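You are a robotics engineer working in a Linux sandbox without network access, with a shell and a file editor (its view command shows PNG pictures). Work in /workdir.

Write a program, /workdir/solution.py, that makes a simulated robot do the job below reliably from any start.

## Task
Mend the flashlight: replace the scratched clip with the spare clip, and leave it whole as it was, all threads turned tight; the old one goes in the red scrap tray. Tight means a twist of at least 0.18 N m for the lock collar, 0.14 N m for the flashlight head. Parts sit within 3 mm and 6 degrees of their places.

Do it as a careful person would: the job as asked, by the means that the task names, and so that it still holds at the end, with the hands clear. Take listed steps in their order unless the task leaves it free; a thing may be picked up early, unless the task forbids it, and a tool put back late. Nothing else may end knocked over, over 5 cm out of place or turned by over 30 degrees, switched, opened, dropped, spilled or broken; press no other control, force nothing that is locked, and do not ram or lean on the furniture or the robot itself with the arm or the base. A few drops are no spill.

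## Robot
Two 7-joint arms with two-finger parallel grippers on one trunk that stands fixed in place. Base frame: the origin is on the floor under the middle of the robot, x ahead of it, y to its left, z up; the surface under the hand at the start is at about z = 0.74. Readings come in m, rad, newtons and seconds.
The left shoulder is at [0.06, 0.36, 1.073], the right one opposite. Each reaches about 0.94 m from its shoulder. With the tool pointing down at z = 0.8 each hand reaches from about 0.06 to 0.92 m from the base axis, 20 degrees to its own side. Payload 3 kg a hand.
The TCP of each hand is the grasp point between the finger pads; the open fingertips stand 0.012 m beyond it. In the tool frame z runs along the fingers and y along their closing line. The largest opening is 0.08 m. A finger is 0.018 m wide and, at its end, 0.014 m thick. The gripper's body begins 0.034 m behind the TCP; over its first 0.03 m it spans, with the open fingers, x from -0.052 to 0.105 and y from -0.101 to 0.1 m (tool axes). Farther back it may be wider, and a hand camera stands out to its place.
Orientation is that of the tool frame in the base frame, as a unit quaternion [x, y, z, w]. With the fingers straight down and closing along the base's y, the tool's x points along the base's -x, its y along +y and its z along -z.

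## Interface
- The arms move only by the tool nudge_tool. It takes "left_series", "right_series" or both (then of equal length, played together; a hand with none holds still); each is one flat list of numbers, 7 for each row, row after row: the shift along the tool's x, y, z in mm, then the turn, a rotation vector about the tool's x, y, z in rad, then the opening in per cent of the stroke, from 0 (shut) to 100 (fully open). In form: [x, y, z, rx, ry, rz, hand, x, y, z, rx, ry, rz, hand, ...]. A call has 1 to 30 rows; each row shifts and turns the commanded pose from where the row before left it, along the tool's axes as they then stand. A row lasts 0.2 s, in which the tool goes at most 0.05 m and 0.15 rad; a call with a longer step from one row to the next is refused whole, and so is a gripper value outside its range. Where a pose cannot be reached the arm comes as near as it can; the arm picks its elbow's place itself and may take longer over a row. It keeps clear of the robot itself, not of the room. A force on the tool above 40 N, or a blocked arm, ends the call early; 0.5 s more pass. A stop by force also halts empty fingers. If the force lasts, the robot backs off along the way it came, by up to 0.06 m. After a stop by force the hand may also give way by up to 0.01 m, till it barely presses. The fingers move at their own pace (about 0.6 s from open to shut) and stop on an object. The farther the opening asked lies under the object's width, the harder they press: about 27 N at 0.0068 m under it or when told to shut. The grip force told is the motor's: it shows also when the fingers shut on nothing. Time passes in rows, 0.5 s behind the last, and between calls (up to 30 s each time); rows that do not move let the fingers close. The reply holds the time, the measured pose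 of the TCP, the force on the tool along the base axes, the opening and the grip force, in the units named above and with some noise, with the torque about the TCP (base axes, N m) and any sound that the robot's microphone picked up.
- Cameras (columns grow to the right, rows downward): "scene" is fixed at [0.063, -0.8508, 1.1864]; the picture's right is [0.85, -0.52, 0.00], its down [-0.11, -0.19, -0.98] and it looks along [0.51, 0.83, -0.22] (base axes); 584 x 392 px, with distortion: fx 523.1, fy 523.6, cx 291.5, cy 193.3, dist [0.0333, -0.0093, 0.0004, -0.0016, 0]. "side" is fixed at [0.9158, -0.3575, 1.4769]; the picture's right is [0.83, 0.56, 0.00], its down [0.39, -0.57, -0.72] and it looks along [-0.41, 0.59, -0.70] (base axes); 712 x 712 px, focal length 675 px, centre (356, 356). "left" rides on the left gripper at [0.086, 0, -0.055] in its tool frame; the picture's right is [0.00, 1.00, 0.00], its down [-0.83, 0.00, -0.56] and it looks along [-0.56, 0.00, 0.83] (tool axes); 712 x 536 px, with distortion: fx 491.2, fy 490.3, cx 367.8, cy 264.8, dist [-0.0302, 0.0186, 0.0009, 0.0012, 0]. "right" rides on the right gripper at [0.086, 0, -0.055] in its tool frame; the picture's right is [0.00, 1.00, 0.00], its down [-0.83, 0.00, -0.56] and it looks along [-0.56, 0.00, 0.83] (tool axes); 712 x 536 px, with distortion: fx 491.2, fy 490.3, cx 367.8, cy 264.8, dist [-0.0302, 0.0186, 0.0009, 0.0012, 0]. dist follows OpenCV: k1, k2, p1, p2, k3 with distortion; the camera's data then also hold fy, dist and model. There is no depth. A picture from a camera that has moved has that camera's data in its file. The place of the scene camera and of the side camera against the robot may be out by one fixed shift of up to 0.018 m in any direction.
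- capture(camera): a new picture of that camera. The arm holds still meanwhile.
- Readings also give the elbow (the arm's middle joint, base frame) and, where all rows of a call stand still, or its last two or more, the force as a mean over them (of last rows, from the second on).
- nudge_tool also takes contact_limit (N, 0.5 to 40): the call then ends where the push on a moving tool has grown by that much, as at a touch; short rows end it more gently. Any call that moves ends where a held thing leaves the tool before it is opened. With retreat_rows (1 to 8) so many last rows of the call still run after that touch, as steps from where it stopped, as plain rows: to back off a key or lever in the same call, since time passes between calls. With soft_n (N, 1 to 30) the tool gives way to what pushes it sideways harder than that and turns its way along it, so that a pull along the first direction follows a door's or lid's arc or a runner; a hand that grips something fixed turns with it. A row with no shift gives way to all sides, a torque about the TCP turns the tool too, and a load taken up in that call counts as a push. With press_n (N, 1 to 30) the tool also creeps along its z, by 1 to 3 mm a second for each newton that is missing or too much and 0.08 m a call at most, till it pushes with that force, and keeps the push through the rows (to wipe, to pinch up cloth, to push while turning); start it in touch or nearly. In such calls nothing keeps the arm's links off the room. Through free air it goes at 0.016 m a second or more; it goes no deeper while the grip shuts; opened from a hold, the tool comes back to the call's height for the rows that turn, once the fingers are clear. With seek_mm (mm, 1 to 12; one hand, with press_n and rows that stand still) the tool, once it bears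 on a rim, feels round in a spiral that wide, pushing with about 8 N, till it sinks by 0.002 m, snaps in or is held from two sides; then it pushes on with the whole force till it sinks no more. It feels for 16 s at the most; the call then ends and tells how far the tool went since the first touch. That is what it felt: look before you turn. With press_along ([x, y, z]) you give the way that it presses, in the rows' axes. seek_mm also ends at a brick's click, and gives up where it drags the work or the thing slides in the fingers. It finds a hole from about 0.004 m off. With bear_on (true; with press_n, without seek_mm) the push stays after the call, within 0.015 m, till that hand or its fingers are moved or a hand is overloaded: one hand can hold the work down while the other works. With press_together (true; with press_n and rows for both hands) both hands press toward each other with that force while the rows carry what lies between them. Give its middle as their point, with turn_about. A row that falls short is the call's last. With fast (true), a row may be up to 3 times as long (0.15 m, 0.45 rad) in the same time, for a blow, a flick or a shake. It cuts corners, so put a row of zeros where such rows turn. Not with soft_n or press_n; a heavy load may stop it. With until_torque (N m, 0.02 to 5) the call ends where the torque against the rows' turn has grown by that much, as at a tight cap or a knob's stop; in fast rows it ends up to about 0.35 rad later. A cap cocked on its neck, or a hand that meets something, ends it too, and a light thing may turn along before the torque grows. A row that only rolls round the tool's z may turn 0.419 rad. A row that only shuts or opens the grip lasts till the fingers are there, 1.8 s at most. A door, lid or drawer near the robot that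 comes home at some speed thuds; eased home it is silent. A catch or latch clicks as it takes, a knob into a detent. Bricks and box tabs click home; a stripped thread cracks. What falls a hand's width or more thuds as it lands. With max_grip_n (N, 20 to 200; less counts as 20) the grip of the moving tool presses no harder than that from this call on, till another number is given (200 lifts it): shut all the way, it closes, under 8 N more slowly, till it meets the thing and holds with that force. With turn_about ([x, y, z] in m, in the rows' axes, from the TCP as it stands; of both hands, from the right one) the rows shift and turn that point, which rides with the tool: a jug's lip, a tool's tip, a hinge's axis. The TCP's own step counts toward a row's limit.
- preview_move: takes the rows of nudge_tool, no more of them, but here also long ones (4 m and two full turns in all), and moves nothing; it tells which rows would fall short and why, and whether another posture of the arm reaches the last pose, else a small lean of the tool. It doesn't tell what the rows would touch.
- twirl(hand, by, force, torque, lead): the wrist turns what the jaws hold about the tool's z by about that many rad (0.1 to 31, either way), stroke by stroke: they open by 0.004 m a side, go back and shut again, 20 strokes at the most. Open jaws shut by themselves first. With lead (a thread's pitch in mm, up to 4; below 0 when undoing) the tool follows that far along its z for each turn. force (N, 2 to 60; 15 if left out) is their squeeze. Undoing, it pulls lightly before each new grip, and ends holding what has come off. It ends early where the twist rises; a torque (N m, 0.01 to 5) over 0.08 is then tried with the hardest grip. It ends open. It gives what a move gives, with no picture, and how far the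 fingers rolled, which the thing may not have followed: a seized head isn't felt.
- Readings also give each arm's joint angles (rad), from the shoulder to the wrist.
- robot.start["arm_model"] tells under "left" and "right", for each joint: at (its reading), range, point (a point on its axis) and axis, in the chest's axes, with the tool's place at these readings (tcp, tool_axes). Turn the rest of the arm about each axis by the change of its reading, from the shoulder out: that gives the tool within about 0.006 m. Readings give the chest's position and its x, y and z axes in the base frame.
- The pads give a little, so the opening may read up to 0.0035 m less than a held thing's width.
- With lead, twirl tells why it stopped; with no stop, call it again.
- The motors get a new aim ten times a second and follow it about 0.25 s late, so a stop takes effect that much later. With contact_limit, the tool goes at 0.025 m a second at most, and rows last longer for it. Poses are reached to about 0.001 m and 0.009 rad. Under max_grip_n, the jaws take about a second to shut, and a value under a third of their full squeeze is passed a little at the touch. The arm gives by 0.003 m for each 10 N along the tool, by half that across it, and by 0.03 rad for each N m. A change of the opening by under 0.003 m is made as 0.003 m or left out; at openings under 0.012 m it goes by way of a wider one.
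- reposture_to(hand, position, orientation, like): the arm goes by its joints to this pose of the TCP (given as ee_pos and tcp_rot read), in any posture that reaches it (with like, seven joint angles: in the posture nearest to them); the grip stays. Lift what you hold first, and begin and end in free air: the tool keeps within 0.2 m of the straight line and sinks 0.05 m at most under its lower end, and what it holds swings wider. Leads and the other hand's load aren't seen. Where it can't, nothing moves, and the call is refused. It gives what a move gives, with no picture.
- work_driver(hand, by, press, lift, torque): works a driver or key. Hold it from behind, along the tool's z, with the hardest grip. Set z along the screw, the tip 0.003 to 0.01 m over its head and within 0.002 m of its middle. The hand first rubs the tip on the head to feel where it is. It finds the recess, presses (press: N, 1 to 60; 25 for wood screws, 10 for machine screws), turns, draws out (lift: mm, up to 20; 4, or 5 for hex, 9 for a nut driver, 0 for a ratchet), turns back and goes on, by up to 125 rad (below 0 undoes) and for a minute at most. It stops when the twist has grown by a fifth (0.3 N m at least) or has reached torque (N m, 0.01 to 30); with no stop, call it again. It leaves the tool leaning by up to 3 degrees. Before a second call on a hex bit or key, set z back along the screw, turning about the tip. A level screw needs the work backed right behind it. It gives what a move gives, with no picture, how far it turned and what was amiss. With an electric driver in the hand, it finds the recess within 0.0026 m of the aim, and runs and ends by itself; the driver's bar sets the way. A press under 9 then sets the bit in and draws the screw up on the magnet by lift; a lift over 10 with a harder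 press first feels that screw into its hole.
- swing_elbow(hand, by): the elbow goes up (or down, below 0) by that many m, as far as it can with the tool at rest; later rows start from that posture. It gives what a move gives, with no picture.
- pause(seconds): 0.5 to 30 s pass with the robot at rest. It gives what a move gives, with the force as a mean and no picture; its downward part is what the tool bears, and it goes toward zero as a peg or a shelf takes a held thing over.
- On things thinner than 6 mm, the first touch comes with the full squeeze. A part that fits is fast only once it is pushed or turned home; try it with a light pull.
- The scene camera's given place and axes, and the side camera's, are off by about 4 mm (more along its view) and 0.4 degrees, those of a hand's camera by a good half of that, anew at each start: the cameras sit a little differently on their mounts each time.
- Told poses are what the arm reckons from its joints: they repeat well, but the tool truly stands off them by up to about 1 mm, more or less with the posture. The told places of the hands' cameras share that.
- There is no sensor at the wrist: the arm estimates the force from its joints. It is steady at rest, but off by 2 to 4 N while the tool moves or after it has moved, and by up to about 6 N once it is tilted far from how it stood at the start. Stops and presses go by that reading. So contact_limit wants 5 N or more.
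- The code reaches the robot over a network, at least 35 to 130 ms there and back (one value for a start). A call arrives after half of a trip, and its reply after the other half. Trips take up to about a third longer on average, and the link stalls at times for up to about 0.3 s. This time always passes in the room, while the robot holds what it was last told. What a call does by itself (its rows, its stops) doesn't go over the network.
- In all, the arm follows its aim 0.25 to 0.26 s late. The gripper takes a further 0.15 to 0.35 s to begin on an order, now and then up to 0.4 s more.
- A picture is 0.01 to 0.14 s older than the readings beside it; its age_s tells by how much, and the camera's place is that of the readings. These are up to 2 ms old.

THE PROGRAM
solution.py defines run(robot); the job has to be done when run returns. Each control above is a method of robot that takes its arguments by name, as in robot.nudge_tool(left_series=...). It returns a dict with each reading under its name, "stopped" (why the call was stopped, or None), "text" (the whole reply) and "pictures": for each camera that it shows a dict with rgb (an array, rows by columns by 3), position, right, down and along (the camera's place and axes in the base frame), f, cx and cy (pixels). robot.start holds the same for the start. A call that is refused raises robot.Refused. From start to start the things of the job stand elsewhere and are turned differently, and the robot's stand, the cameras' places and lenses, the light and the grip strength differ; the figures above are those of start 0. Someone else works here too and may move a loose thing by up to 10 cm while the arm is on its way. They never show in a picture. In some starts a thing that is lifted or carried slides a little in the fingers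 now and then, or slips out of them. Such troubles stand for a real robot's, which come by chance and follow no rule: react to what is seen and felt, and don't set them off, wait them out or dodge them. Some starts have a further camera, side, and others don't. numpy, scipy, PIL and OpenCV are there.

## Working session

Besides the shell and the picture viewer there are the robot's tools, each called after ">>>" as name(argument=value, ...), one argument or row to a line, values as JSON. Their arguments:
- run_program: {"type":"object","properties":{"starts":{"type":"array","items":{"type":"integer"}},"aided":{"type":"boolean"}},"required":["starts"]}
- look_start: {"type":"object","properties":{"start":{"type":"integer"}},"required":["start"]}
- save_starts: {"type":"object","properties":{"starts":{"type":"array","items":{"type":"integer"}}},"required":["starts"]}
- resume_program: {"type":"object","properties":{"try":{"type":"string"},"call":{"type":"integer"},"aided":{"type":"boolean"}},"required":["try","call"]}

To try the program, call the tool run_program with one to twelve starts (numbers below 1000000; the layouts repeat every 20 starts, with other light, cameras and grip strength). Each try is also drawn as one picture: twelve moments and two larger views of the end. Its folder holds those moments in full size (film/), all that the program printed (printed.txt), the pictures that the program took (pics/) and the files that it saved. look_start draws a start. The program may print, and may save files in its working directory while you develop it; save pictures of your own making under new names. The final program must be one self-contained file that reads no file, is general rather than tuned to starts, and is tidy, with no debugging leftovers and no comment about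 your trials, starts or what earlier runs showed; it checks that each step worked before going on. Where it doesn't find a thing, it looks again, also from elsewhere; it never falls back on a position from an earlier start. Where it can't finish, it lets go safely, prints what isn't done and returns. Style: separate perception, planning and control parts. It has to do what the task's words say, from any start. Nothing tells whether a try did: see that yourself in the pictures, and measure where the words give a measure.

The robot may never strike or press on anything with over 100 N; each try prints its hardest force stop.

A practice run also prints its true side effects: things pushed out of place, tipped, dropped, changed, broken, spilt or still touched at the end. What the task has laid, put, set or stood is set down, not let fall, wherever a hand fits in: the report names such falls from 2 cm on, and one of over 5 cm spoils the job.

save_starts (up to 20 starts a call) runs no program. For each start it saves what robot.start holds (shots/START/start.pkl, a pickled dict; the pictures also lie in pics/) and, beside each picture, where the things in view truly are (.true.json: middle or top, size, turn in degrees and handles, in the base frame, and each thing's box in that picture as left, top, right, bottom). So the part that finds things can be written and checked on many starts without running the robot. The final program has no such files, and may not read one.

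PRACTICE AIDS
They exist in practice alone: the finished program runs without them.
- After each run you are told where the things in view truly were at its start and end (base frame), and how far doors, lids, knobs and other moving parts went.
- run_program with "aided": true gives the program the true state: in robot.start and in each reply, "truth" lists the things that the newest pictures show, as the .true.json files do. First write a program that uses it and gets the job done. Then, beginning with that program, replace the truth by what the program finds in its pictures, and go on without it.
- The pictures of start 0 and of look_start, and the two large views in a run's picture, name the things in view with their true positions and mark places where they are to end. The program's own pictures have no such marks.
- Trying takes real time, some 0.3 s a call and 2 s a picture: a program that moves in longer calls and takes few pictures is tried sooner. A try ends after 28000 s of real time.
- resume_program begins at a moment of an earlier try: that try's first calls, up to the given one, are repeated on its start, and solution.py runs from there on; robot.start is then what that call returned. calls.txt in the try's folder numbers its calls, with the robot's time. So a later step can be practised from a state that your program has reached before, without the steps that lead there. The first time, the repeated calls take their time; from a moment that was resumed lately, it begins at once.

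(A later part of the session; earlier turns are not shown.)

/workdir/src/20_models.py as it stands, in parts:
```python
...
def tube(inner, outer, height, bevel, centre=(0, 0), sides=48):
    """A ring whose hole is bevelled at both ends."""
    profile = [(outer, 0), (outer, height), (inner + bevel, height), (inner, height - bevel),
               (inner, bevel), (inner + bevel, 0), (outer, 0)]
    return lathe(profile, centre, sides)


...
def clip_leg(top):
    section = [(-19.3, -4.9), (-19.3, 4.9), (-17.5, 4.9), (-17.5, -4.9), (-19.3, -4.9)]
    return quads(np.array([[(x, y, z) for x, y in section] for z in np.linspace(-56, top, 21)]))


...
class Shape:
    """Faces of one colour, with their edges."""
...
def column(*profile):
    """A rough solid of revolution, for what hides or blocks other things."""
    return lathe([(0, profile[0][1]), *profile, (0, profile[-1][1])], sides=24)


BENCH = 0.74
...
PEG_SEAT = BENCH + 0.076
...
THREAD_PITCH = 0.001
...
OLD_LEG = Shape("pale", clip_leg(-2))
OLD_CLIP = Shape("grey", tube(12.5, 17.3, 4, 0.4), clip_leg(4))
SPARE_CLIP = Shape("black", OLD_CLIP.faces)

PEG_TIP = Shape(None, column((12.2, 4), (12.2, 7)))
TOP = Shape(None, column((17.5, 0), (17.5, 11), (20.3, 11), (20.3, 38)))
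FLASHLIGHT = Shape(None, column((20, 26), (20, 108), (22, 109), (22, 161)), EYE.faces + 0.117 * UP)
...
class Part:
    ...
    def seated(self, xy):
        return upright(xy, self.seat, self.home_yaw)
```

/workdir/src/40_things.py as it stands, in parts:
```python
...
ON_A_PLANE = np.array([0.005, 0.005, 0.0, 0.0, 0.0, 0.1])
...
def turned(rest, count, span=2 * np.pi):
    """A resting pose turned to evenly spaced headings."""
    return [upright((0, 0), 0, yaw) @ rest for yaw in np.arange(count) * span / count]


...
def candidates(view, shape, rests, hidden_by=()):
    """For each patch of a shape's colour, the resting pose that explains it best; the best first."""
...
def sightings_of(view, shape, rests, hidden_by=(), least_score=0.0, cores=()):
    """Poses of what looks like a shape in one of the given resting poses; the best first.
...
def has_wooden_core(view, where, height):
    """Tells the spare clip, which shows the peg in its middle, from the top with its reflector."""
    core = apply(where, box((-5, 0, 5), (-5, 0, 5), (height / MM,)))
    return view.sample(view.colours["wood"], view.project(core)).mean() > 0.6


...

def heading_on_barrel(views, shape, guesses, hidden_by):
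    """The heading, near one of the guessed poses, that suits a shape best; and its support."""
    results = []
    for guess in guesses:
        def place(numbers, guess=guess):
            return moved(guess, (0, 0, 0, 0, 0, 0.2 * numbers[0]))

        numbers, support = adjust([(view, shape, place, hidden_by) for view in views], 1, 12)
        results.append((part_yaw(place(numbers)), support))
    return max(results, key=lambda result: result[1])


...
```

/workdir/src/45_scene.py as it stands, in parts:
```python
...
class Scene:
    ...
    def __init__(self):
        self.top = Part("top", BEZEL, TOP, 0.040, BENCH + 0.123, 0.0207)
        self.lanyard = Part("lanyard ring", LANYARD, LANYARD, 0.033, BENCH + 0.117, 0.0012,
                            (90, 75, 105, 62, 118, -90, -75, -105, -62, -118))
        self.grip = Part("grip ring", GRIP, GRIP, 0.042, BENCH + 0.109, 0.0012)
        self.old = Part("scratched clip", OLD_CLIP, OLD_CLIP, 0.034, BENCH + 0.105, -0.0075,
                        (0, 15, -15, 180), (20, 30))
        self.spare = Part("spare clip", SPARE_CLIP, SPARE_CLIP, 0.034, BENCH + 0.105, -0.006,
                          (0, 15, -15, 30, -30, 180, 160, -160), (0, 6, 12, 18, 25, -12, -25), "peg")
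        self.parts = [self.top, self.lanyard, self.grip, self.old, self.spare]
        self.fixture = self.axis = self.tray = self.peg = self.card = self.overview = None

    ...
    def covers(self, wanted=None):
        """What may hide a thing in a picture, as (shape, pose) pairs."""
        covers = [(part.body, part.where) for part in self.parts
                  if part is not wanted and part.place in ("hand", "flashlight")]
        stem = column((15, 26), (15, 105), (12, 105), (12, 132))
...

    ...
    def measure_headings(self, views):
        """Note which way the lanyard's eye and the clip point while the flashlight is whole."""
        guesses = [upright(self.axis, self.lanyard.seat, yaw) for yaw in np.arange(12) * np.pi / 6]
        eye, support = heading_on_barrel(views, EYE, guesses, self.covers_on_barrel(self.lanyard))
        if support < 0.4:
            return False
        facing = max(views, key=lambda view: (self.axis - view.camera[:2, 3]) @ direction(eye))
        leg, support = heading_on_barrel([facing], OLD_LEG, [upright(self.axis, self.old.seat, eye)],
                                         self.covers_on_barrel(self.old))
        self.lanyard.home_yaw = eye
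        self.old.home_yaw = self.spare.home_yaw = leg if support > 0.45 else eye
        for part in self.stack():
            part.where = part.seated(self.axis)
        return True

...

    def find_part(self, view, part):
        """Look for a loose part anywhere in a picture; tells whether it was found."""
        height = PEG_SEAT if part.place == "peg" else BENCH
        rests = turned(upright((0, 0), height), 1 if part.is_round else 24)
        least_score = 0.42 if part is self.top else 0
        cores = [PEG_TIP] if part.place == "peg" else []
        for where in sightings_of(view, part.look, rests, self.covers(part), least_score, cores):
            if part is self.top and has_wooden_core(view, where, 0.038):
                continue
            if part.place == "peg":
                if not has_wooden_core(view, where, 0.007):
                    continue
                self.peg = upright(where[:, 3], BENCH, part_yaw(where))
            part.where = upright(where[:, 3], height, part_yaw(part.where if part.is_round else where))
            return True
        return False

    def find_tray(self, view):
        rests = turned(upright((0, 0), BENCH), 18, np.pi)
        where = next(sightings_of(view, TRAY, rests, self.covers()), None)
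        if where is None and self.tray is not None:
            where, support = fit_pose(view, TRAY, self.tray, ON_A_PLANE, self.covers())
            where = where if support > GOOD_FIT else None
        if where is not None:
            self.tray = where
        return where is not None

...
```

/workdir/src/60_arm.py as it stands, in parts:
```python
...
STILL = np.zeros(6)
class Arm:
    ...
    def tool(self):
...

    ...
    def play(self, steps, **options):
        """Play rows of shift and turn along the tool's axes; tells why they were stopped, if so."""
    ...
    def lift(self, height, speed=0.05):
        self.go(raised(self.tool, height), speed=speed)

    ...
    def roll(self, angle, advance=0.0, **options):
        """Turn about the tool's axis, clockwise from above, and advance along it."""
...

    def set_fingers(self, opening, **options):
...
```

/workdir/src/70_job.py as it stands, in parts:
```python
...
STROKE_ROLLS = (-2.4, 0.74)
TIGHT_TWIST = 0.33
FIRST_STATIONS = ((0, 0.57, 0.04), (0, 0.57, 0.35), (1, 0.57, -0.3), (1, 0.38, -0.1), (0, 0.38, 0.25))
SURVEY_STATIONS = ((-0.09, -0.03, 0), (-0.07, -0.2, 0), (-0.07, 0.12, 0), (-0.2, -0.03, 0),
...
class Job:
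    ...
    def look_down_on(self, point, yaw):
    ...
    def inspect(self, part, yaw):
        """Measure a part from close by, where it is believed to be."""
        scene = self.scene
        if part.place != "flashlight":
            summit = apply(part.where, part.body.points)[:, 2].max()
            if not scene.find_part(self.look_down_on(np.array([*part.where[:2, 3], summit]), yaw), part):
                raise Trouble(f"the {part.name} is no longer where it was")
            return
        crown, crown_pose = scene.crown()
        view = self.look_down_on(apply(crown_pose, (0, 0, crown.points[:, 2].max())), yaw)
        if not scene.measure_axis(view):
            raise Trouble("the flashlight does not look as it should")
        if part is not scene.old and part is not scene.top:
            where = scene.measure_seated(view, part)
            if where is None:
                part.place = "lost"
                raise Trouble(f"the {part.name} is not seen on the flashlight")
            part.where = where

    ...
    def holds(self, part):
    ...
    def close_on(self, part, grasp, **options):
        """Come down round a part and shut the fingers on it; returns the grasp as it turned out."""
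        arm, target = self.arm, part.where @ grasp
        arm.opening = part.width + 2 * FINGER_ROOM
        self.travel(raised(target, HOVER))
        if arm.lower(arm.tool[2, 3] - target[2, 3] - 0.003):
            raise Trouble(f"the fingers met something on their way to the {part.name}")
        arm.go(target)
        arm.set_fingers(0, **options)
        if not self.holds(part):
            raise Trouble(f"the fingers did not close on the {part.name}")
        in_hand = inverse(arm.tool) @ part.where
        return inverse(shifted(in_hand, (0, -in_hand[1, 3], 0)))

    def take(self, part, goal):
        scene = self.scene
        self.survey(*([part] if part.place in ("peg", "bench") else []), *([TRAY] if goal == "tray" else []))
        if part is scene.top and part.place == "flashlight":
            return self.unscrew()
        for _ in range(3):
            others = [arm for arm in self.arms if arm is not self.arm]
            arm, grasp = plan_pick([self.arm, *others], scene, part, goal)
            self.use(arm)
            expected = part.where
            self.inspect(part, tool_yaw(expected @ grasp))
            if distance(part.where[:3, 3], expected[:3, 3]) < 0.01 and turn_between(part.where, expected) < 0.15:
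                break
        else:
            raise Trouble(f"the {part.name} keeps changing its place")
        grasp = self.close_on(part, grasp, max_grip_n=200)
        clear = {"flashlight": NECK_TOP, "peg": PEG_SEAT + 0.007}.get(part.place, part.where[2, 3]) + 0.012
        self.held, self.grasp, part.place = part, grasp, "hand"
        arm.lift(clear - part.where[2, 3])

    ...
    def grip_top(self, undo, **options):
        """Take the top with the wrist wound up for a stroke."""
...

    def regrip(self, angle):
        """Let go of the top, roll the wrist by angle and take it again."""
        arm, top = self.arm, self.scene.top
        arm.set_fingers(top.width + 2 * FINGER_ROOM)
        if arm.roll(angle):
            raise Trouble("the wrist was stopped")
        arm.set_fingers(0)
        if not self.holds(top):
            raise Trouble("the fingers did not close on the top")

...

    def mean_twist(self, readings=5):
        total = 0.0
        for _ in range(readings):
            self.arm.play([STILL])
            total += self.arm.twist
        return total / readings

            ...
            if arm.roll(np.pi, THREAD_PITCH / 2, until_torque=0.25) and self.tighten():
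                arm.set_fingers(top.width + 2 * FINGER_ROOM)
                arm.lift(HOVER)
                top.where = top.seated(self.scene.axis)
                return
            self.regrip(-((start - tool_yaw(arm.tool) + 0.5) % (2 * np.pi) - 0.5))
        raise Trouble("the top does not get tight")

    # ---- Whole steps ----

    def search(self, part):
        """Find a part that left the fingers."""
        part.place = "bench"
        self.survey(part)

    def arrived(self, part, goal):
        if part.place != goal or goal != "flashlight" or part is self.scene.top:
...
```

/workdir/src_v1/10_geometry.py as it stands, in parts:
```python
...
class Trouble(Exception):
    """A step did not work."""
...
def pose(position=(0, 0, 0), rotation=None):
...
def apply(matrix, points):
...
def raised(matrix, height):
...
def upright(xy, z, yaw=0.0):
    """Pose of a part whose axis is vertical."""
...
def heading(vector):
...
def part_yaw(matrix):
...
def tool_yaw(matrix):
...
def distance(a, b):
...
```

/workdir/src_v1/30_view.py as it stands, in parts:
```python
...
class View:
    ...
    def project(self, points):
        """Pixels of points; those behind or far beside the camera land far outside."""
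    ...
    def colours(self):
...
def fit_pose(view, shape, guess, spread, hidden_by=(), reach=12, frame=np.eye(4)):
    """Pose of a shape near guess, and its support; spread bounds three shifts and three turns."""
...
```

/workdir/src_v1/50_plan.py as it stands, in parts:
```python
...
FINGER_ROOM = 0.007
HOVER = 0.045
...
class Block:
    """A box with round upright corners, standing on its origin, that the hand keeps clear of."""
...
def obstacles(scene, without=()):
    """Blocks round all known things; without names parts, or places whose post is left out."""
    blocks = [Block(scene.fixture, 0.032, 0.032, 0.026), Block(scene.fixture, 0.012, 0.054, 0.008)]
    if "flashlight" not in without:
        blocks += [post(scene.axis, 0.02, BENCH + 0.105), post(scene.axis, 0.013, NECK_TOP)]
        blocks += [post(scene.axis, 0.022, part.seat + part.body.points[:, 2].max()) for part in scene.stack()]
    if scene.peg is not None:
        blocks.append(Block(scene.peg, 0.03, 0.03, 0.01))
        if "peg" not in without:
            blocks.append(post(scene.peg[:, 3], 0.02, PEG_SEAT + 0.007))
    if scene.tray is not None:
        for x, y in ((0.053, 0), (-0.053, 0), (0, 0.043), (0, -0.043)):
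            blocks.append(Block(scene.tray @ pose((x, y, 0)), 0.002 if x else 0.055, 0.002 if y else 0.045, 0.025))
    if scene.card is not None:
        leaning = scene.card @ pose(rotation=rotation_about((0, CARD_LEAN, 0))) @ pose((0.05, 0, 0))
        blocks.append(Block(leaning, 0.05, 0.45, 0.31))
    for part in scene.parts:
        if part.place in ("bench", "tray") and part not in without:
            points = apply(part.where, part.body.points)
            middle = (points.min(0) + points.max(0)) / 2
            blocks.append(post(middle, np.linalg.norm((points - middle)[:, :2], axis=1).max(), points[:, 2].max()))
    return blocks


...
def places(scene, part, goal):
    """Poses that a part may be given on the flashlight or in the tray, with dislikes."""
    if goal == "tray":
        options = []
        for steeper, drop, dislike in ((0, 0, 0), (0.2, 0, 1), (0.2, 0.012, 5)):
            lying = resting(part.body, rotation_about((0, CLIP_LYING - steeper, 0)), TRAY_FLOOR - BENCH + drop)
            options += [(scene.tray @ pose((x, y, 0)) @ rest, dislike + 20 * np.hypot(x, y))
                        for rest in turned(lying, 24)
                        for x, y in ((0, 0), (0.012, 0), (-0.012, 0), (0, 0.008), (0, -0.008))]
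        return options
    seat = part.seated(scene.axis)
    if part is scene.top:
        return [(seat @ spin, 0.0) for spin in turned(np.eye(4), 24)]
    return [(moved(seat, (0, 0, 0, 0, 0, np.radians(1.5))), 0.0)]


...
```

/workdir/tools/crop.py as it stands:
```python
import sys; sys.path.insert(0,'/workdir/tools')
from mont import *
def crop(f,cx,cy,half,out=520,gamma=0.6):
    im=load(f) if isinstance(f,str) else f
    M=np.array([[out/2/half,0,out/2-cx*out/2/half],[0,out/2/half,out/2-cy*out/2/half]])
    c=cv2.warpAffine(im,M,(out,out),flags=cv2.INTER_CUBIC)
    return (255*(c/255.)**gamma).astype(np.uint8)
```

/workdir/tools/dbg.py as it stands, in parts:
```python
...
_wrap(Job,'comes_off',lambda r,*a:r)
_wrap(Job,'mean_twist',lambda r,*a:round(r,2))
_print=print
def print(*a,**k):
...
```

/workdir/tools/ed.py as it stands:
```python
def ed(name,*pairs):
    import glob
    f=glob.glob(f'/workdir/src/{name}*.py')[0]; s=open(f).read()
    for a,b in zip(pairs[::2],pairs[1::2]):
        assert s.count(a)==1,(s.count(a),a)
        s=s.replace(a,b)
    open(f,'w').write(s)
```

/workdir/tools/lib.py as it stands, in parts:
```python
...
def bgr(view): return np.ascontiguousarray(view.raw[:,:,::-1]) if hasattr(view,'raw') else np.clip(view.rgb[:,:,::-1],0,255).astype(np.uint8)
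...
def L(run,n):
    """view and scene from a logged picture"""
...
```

View /workdir/view/a.png

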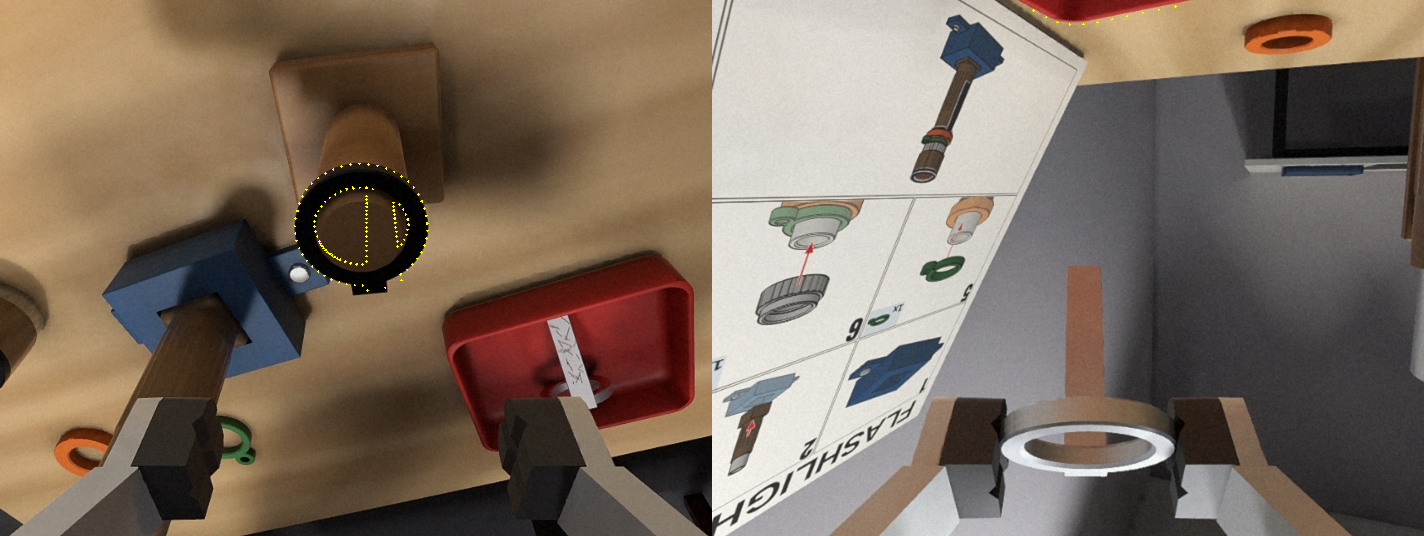

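```bash
cd /workdir/tools && python3 - <<'P'
from ed import ed
ed('20','''OLD_CLIP = Shape("grey", tube(12.5, 17.3, 4, 0.4), clip_leg(4))
SPARE_CLIP = Shape("black", OLD_CLIP.faces)
''','''SPARE_LEG = Shape("dark", clip_leg(-2))
SPARE_RING = Shape("black", tube(12.5, 17.3, 4, 0.4))
OLD_CLIP = Shape("grey", SPARE_RING.faces, clip_leg(4))
SPARE_CLIP = Shape("black", OLD_CLIP.faces)
''')
ed('40','def heading_on_barrel(','def best_heading(')
s=open('/workdir/src/45_scene.py').read().replace('heading_on_barrel([facing], OLD_LEG, [upright(self.axis, self.old.seat, eye)],\n                                         self','best_heading([facing], OLD_LEG, [upright(self.axis, self.old.seat, eye)],\n                                    self').replace('heading_on_barrel','best_heading')
a=s.index('    def find_part('); b=s.index('    def find_tray(')
s=s[:a]+'''    def find_on_bench(self, view, part):
        rests = turned(upright((0, 0), BENCH), 1 if part.is_round else 24)
        for where in sightings_of(view, part.look, rests, self.covers(part), 0.42 if part is self.top else 0):
            if part is not self.top or not has_wooden_core(view, where, 0.038):
                part.where = upright(where[:, 3], BENCH, part_yaw(part.where if part.is_round else where))
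                return True
        return False

    def find_on_peg(self, view):
        rests = [upright((0, 0), PEG_SEAT)]
        for where in sightings_of(view, SPARE_RING, rests, self.covers(), cores=[PEG_TIP]):
            if has_wooden_core(view, where, 0.007):
                self.peg = upright(where[:, 3], BENCH, 0 if self.peg is None else part_yaw(self.peg))
                self.spare.where = raised(self.peg, PEG_SEAT - BENCH)
                self.measure_leg(view)
                return True
        return False

    def measure_leg(self, view):
        """Which way the spare clip points on its peg; tells whether its leg is seen."""
        xy = self.peg[:2, 3]
        facing = heading(xy - view.camera[:2, 3])
        guesses = [upright(xy, PEG_SEAT, facing + turn) for turn in np.radians(range(-70, 71, 20))]
        yaw, support = best_heading([view], SPARE_LEG, guesses, [(PEG_HEAD, guesses[0])])
        if support > 0.65:
            self.peg, self.spare.where = upright(xy, BENCH, yaw), upright(xy, PEG_SEAT, yaw)
        return support > 0.65

    def find_part(self, view, part):
        """Look for a loose part anywhere in a picture; tells whether it was found."""
        return self.find_on_peg(view) if part.place == "peg" else self.find_on_bench(view, part)

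'''+s[b:]
open('/workdir/src/45_scene.py','w').write(s)
ed('20','''TOP = Shape(None,''','''PEG_HEAD = Shape(None, column((17.3, 0), (17.3, 4)), PEG_TIP.faces)
TOP = Shape(None,''')
ed('45','(0, 15, -15, 180), (20, 30))','(0, 15, -15), (20, 30))')
ed('50','''        for x, y in ((0.053, 0), (-0.053, 0), (0, 0.043), (0, -0.043)):
            blocks.append(Block(scene.tray @ pose((x, y, 0)), 0.002 if x else 0.055, 0.002 if y else 0.045, 0.025))
''','''        for side in (-1, 1):
            blocks += [Block(scene.tray @ pose((0.059 * side, 0, 0)), 0.008, 0.045, 0.025),
                       Block(scene.tray @ pose((0, 0.049 * side, 0)), 0.055, 0.008, 0.025)]
''','''((0, 0, 0), (0.2, 0, 1), (0.2, 0.012, 5))''','''((0, 0, 0), (0.2, 0, 0.7), (0.35, 0, 2), (0.35, 0.02, 9))''')
ed('70','''            if not scene.find_part(self.look_down_on(np.array([*part.where[:2, 3], summit]), yaw), part):
                raise Trouble(f"the {part.name} is no longer where it was")
            return
''','''            for turn in (0, 2, -2):
                view = self.look_down_on(np.array([*part.where[:2, 3], summit]), yaw + turn)
                if not scene.find_part(view, part):
                    raise Trouble(f"the {part.name} is no longer where it was")
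                if part.place != "peg" or scene.measure_leg(view):
                    return
            raise Trouble("the leg of the spare clip is not seen")
''','''            self.inspect(part, tool_yaw(expected @ grasp))
''','''            self.inspect(part, part_yaw(expected) if part.place == "peg" else tool_yaw(expected @ grasp))
''')
s=open('/workdir/src/70_job.py').read()
a=s.index('    def mean_twist('); b=s.index('    # ---- Whole steps')
s=s[:a]+'''    def steady_twist(self):
        before = self.arm.twist
        self.arm.play([STILL])
        return (before + self.arm.twist) / 2

    def try_twist(self):
        """Creep on with the full grip, then let go: the twist that the top bore.

        The reading's zero wanders as the arm moves, so only its drop on letting go is trusted.
        """
        arm = self.arm
        slack = arm.twist
        arm.set_fingers(0, max_grip_n=200)
        for _ in range(8):
            arm.roll(0.012)
            if arm.twist - slack > TIGHT_TWIST + 0.08:
                break
        loaded = self.steady_twist()
        arm.set_fingers(self.scene.top.width + 2 * FINGER_ROOM)
        return loaded - self.steady_twist()

    def tighten(self):
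        """Tells whether the top is at the end of its thread and has borne the full twist there."""
        self.arm.set_fingers(self.scene.top.width + 2 * FINGER_ROOM)
        twists = [self.try_twist()]
        while len(twists) < 12 and np.mean(twists[-2:]) > 0.1:
            twists.append(self.try_twist())
            if len(twists) >= 3 and np.mean(twists[-3:]) > TIGHT_TWIST:
                return True
        return len(twists) == 12 and np.mean(twists[-6:]) > LEAST_TWIST

    def screw_on(self):
        arm, top = self.arm, self.scene.top
        self.grip_top(False, max_grip_n=22)
        for _ in range(14):
            start = tool_yaw(arm.tool)
            if arm.roll(np.pi, THREAD_PITCH / 2, until_torque=0.25) and self.tighten():
                arm.lift(HOVER)
                top.where = top.seated(self.scene.axis)
                return
            self.regrip(-((start - tool_yaw(arm.tool) + 0.5) % (2 * np.pi) - 0.5), max_grip_n=22)
        raise Trouble("the top does not get tight")

'''+s[b:]
s=s.replace('TIGHT_TWIST = 0.33','TIGHT_TWIST = 0.3\nLEAST_TWIST = 0.22').replace('def regrip(self, angle):','def regrip(self, angle, **options):').replace('''        arm.set_fingers(0)
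        if not self.holds(top)''','''        arm.set_fingers(0, **options)
        if not self.holds(top)''')
open('/workdir/src/70_job.py','w').write(s)
P
sed -i "s/_wrap(Job,'mean_twist'/_wrap(Scene,'measure_leg',lambda r,s,v:(r,_p(s.spare.where)))\n_wrap(Job,'try_twist'/" dbg.py
cat truth.py; cat > t8.py <<'P'
from lib import *
import re
for run in sorted(glob.glob('../runs/020_start*')+glob.glob('../runs/019_start1')):
    name=run.split('/')[-1]; out=[]
    for l in open(run+'/log.txt'):
        if ' look ' not in l: continue
        n=int(l.split()[1][1:]); 
        if not('survey' in l or 'inspect<take' in l): continue
        v,sc=L(name,n)
        if sc.spare.place!='peg' or 'spare clip' not in v.d['truth'] or sc.axis is None: continue
        t=v.d['truth']['spare clip']; 
        if 'inspect' in l and distance(v.tool[:2,3],t['centre'][:2])>.04: continue
        ok=sc.find_on_peg(v); leg=ok and sc.measure_leg(v)
        out.append('%s%s'%('C' if 'inspect' in l else '', 'miss' if not ok else '%.1f/%s'%(distance(apply(upright(sc.peg[:,3],0,np.radians(t['yaw']+90)),(-.001,0,0))[:2],t['centre'][:2])*1000,'%.0f'%(np.degrees(part_yaw(sc.peg))-90-t['yaw']) if leg else '-')))
    print(name,*out[:14])
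P
python3 t8.py
```

```text
import json,glob
def truth(s):
    T={}
    for f in glob.glob(f'/workdir/shots/{s}/pics/*.true.json'):
        for t in json.load(open(f))['things']: T[t['name']]=t
    return T
019_start1 miss 1.6/- miss miss 1.6/- C0.2/0
020_start0 0.5/-0 0.7/-1 0.5/0 0.6/-0 0.5/0 C0.4/- C0.7/- C0.3/- 0.7/-0 C0.2/- C0.6/- C0.2/-2Traceback (most recent call last):
  File "/workdir/tools/t8.py", line 7, in <module>
    n=int(l.split()[1][1:]);
ValueError: invalid literal for int() with base 10: 'topped:'
```

```bash
cd /workdir/tools && sed -i "s/if ' look ' not in l: continue/if ' look v' not in l: continue/" t8.py && python3 t8.py; python3 - <<'P'
from lib import *
ims=[]
for name,n in (('019_start1',6),('019_start1',11),('020_start0',20),('020_start3',6)):
    v,sc=L(name,n); t=v.d['truth']['spare clip']; c=v.project(np.array([[*t['centre'][:2],.81]]))[0]
    for g,s in candidates(v,SPARE_RING,[upright((0,0),PEG_SEAT)],sc.covers())[:3]:
        w,sup=fit_pose(v,SPARE_RING,g,ON_A_PLANE,sc.covers()+[(PEG_TIP,g)],6); print(name,n,(w[:3,3]*1000).round(1),round(s,2),round(sup,2),has_wooden_core(v,w,.007))
    h=60 if n!=20 else 150
    ims.append(np.vstack([crop(bgr(v),*c,h,300)]+[crop(cv2.cvtColor((v.colours[k]*255).astype(np.uint8),cv2.COLOR_GRAY2BGR),*c,h,300) for k in('black','dark')]))
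cv2.imwrite('../view/a.png',np.hstack(ims))
P
```

```text
019_start1 miss 1.6/- miss miss 1.6/- C0.2/0
020_start0 0.5/-0 0.7/-1 0.5/0 0.6/-0 0.5/0 C0.4/- C0.7/- C0.3/- 0.7/-0 C0.2/- C0.6/- C0.2/-2
020_start2 1.2/-0 1.2/-0 1.2/-0 1.2/-1 1.1/-1 C1.3/- 1.3/0 C1.5/- 1.0/-0 Cmiss Cmiss 1.0/-0 C1.2/- Cmiss
020_start3 0.8/1 0.7/-23 0.7/- 0.8/-23 0.7/1 C0.1/-2 C0.3/-1
020_start4 1.3/-9 1.3/- 1.1/- 1.1/- 1.3/- C0.3/0
020_start5 1.5/-9 1.4/-8 1.2/-7 1.6/-9 1.6/-8 C0.8/-1
020_start6 1.2/- 1.5/- 1.3/- 1.2/- 1.0/- 1.0/- 0.8/- 0.8/- 0.9/- 0.9/-
019_start1 11 [771.6 140.5 816. ] 0.39 0.44 False
020_start0 20 [732.1  41.3 816. ] 0.65 0.8 True
020_start3 6 [ 774.5 -164.1  816. ] 0.54 0.82 True
```

View /workdir/view/a.png

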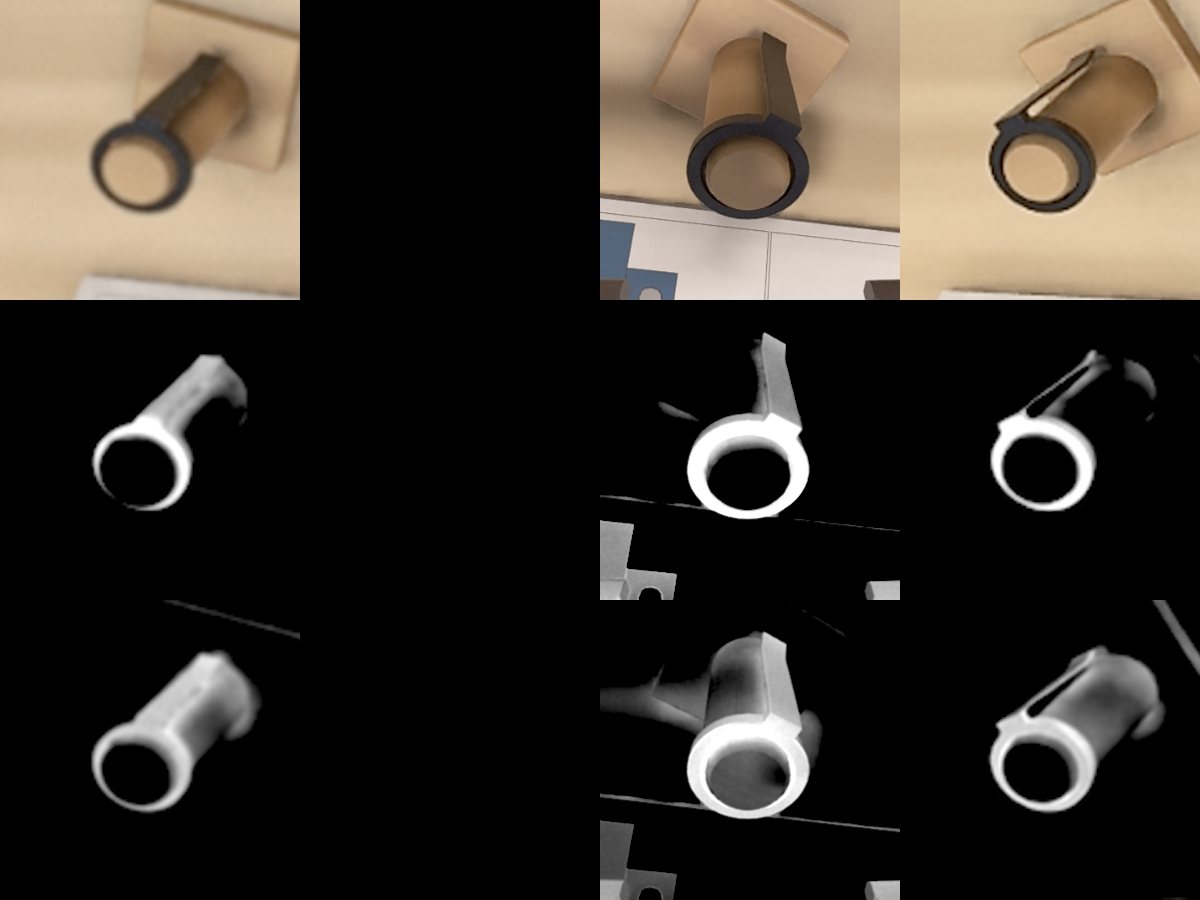

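```bash
cd /workdir; wc -l src/*.py; cat src/10_geometry.py src/20_models.py
```

```text
  113 src/10_geometry.py
  118 src/20_models.py
  201 src/30_view.py
  172 src/40_things.py
  138 src/45_scene.py
  216 src/50_plan.py
   94 src/60_arm.py
  402 src/70_job.py
 1454 total
"""Mend the flashlight: swap its scratched pocket clip for the spare one.

The barrel stands in a bolted fixture. On its neck sit, from below: the clip, the orange grip
ring, the green lanyard ring and the lock collar, which carries the lamp module and the head.
Turning the head unscrews head, lamp and collar as one piece, called the top here. The robot
parks the top and both rings on the bench, lays the old clip in the tray, fits the spare clip,
and builds the flashlight up again.

Lengths are in metres, angles in radians, poses are 4 x 4 matrices in the base frame.
"""

from dataclasses import dataclass
from functools import cached_property

import cv2
import numpy as np
from scipy import ndimage
from scipy.spatial.transform import Rotation


class Trouble(Exception):
    """A step did not work."""


# ======================================================================================
# Geometry
# ======================================================================================

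MM = 0.001
UP = np.array([0.0, 0.0, 1.0])
TOOL_DOWN = np.diag([-1.0, 1.0, -1.0])


def pose(position=(0, 0, 0), rotation=None):
    matrix = np.eye(4)
    matrix[:3, 3] = position
    if rotation is not None:
        matrix[:3, :3] = rotation
    return matrix


def rotation_about(vector):
    return Rotation.from_rotvec(vector).as_matrix()


def rotation_vector(matrix):
    return Rotation.from_matrix(matrix[:3, :3]).as_rotvec()


def inverse(matrix):
    return pose(-matrix[:3, :3].T @ matrix[:3, 3], matrix[:3, :3].T)


def apply(matrix, points):
    return np.asarray(points) @ matrix[:3, :3].T + matrix[:3, 3]


def shifted(matrix, shift):
    return pose(matrix[:3, 3] + shift, matrix[:3, :3])


def raised(matrix, height):
    return shifted(matrix, height * UP)


def moved(matrix, change):
    """A pose shifted by three numbers and turned about its own origin by three more."""
    return pose(matrix[:3, 3] + change[:3], rotation_about(change[3:]) @ matrix[:3, :3])


def upright(xy, z, yaw=0.0):
    """Pose of a part whose axis is vertical."""
    return pose((xy[0], xy[1], z), rotation_about(yaw * UP))


def tool_pose(position, yaw=0.0, lean=0.0):
    """Tool pointing down; a positive lean points the fingers away from the hand's camera."""
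    return pose(position, rotation_about(yaw * UP) @ rotation_about((0, -lean, 0)) @ TOOL_DOWN)


def wrap(angle, period=2 * np.pi):
    return (angle + period / 2) % period - period / 2


def heading(vector):
    return float(np.arctan2(vector[1], vector[0]))


def direction(angle):
    return np.array([np.cos(angle), np.sin(angle)])


def part_yaw(matrix):
    return heading(matrix[:3, 0])


def tool_yaw(matrix):
    return heading(matrix[:3, 1]) - np.pi / 2


def tilt(matrix):
    """Angle between a part's axis and the vertical."""
    return float(np.arccos(np.clip(matrix[2, 2], -1, 1)))


def distance(a, b):
    return float(np.linalg.norm(np.asarray(a) - np.asarray(b)))


def turn_between(a, b):
    return float(np.linalg.norm(rotation_vector(a[:3, :3].T @ b[:3, :3])))


# ======================================================================================
# Shapes of the things (profiles and corners in millimetres)
# ======================================================================================


def quads(grid):
    corners = [grid[:-1, :-1], grid[:-1, 1:], grid[1:, 1:], grid[1:, :-1]]
    return np.stack(corners, 2).reshape(-1, 4, 3) * MM


def lathe(profile, centre=(0, 0), sides=48):
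    """Faces of the solid swept by a list of (radius, height) round a vertical axis."""
    circle = direction(np.linspace(0, 2 * np.pi, sides + 1)).T
    return quads(np.array([[(*(centre + radius * spoke), z) for spoke in circle] for radius, z in profile]))


def tube(inner, outer, height, bevel, centre=(0, 0), sides=48):
    """A ring whose hole is bevelled at both ends."""
    profile = [(outer, 0), (outer, height), (inner + bevel, height), (inner, height - bevel),
               (inner, bevel), (inner + bevel, 0), (outer, 0)]
    return lathe(profile, centre, sides)


def slab(half_x, half_y, heights, corner=0.0):
    """A rectangular block with round corners; with a single height, a flat plate."""
    bend = direction(np.linspace(0, np.pi / 2, 4)).T * corner + (half_x - corner, half_y - corner)
    quarter = np.vstack([np.linspace((half_x, 0), bend[0], 7)[:-1], bend[:-1],
                         np.linspace(bend[-1], (0, half_y), 7)[:-1]])
    half = np.vstack([quarter, [(0, half_y)], quarter[:0:-1] * (-1, 1)])
    rim = np.vstack([half, -half, half[:1]])
    layers = [(0, heights[0])] + [(1, z) for z in heights] + [(0, heights[-1])]
    return quads(np.array([[(*(scale * point), z) for point in rim] for scale, z in layers]))


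def clip_leg(top):
    section = [(-19.3, -4.9), (-19.3, 4.9), (-17.5, 4.9), (-17.5, -4.9), (-19.3, -4.9)]
    return quads(np.array([[(x, y, z) for x, y in section] for z in np.linspace(-56, top, 21)]))


def box(xs, ys, zs):
    return np.array([(x, y, z) for x in xs for y in ys for z in zs], float) * MM


class Shape:
    """Faces of one colour, with their edges."""

    def __init__(self, colour, *pieces):
        self.colour = colour
        self.faces = np.concatenate(pieces)
        edges = np.stack([self.faces, np.roll(self.faces, 1, axis=1)], 2).reshape(-1, 2, 3)
        _, first = np.unique(edges.mean(1).round(6) + 0.0, axis=0, return_index=True)
        self.edges = edges[first]
        self.points = self.edges.mean(1)


def finger_blocks(gap):
    """Corners, in the tool frame, of the convex blocks that make up both fingers."""
    half = gap / 2 / MM
    for sign in (-1, 1):
        yield box((-10, 10), (sign * (half - 0.3), sign * (half + 17)), (-9, 13))
        yield np.vstack([box((-12, 12), (sign * (half + 5), sign * (half + 18)), (-6,)),
                         box((-13, 13), (sign * (half + 5), sign * (half + 30)), (-36,))])


def column(*profile):
    """A rough solid of revolution, for what hides or blocks other things."""
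    return lathe([(0, profile[0][1]), *profile, (0, profile[-1][1])], sides=24)


BENCH = 0.74
NECK_TOP = BENCH + 0.132
PEG_SEAT = BENCH + 0.076
TRAY_FLOOR = BENCH + 0.004
THREAD_PITCH = 0.001
THREAD_LENGTH = 0.003

FIXTURE = Shape("blue", slab(32, 32, [25.8]), slab(12, 54, [4]))
FIXTURE_TOP = Shape("blue", slab(32, 32, [25.8]))
TRAY = Shape("red", slab(55, 45, [0, 25], 10))
BEZEL = Shape("black", lathe([(0, 33), (20.3, 33), (20.3, 37.6), (19.9, 38), (0, 38)]))
BORE = Shape("dark", lathe([(0, -0.8), (8.45, -0.8)]))
EYE = Shape("green", tube(3, 6, 6, 0.5, (0, -21.4), 20))
LANYARD = Shape("green", tube(12.6, 17.3, 6, 1), EYE.faces)
GRIP = Shape("orange", tube(12.5, 21.3, 8, 1.2))
OLD_LEG = Shape("pale", clip_leg(-2))
SPARE_LEG = Shape("dark", clip_leg(-2))
SPARE_RING = Shape("black", tube(12.5, 17.3, 4, 0.4))
OLD_CLIP = Shape("grey", SPARE_RING.faces, clip_leg(4))
SPARE_CLIP = Shape("black", OLD_CLIP.faces)

PEG_TIP = Shape(None, column((12.2, 4), (12.2, 7)))
PEG_HEAD = Shape(None, column((17.3, 0), (17.3, 4)), PEG_TIP.faces)
TOP = Shape(None, column((17.5, 0), (17.5, 11), (20.3, 11), (20.3, 38)))
FLASHLIGHT = Shape(None, column((20, 26), (20, 108), (22, 109), (22, 161)), EYE.faces + 0.117 * UP)


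@dataclass(eq=False)
class Part:
    """A piece that the robot handles. Its origin is the middle of its underside."""

    name: str
    look: Shape  # what it is recognised by
    body: Shape
    width: float
    seat: float  # height of its origin on the flashlight
    tips: float  # how far the fingertips stay above its origin
    yaws: tuple = ()  # headings of the hand that can take it; none for a round part
    leans: tuple = (0, 10)
    place: str = "flashlight"
    where: np.ndarray = None
    home_yaw: float = 0.0

    @property
    def is_round(self):
        return not self.yaws

    def seated(self, xy):
        return upright(xy, self.seat, self.home_yaw)
```

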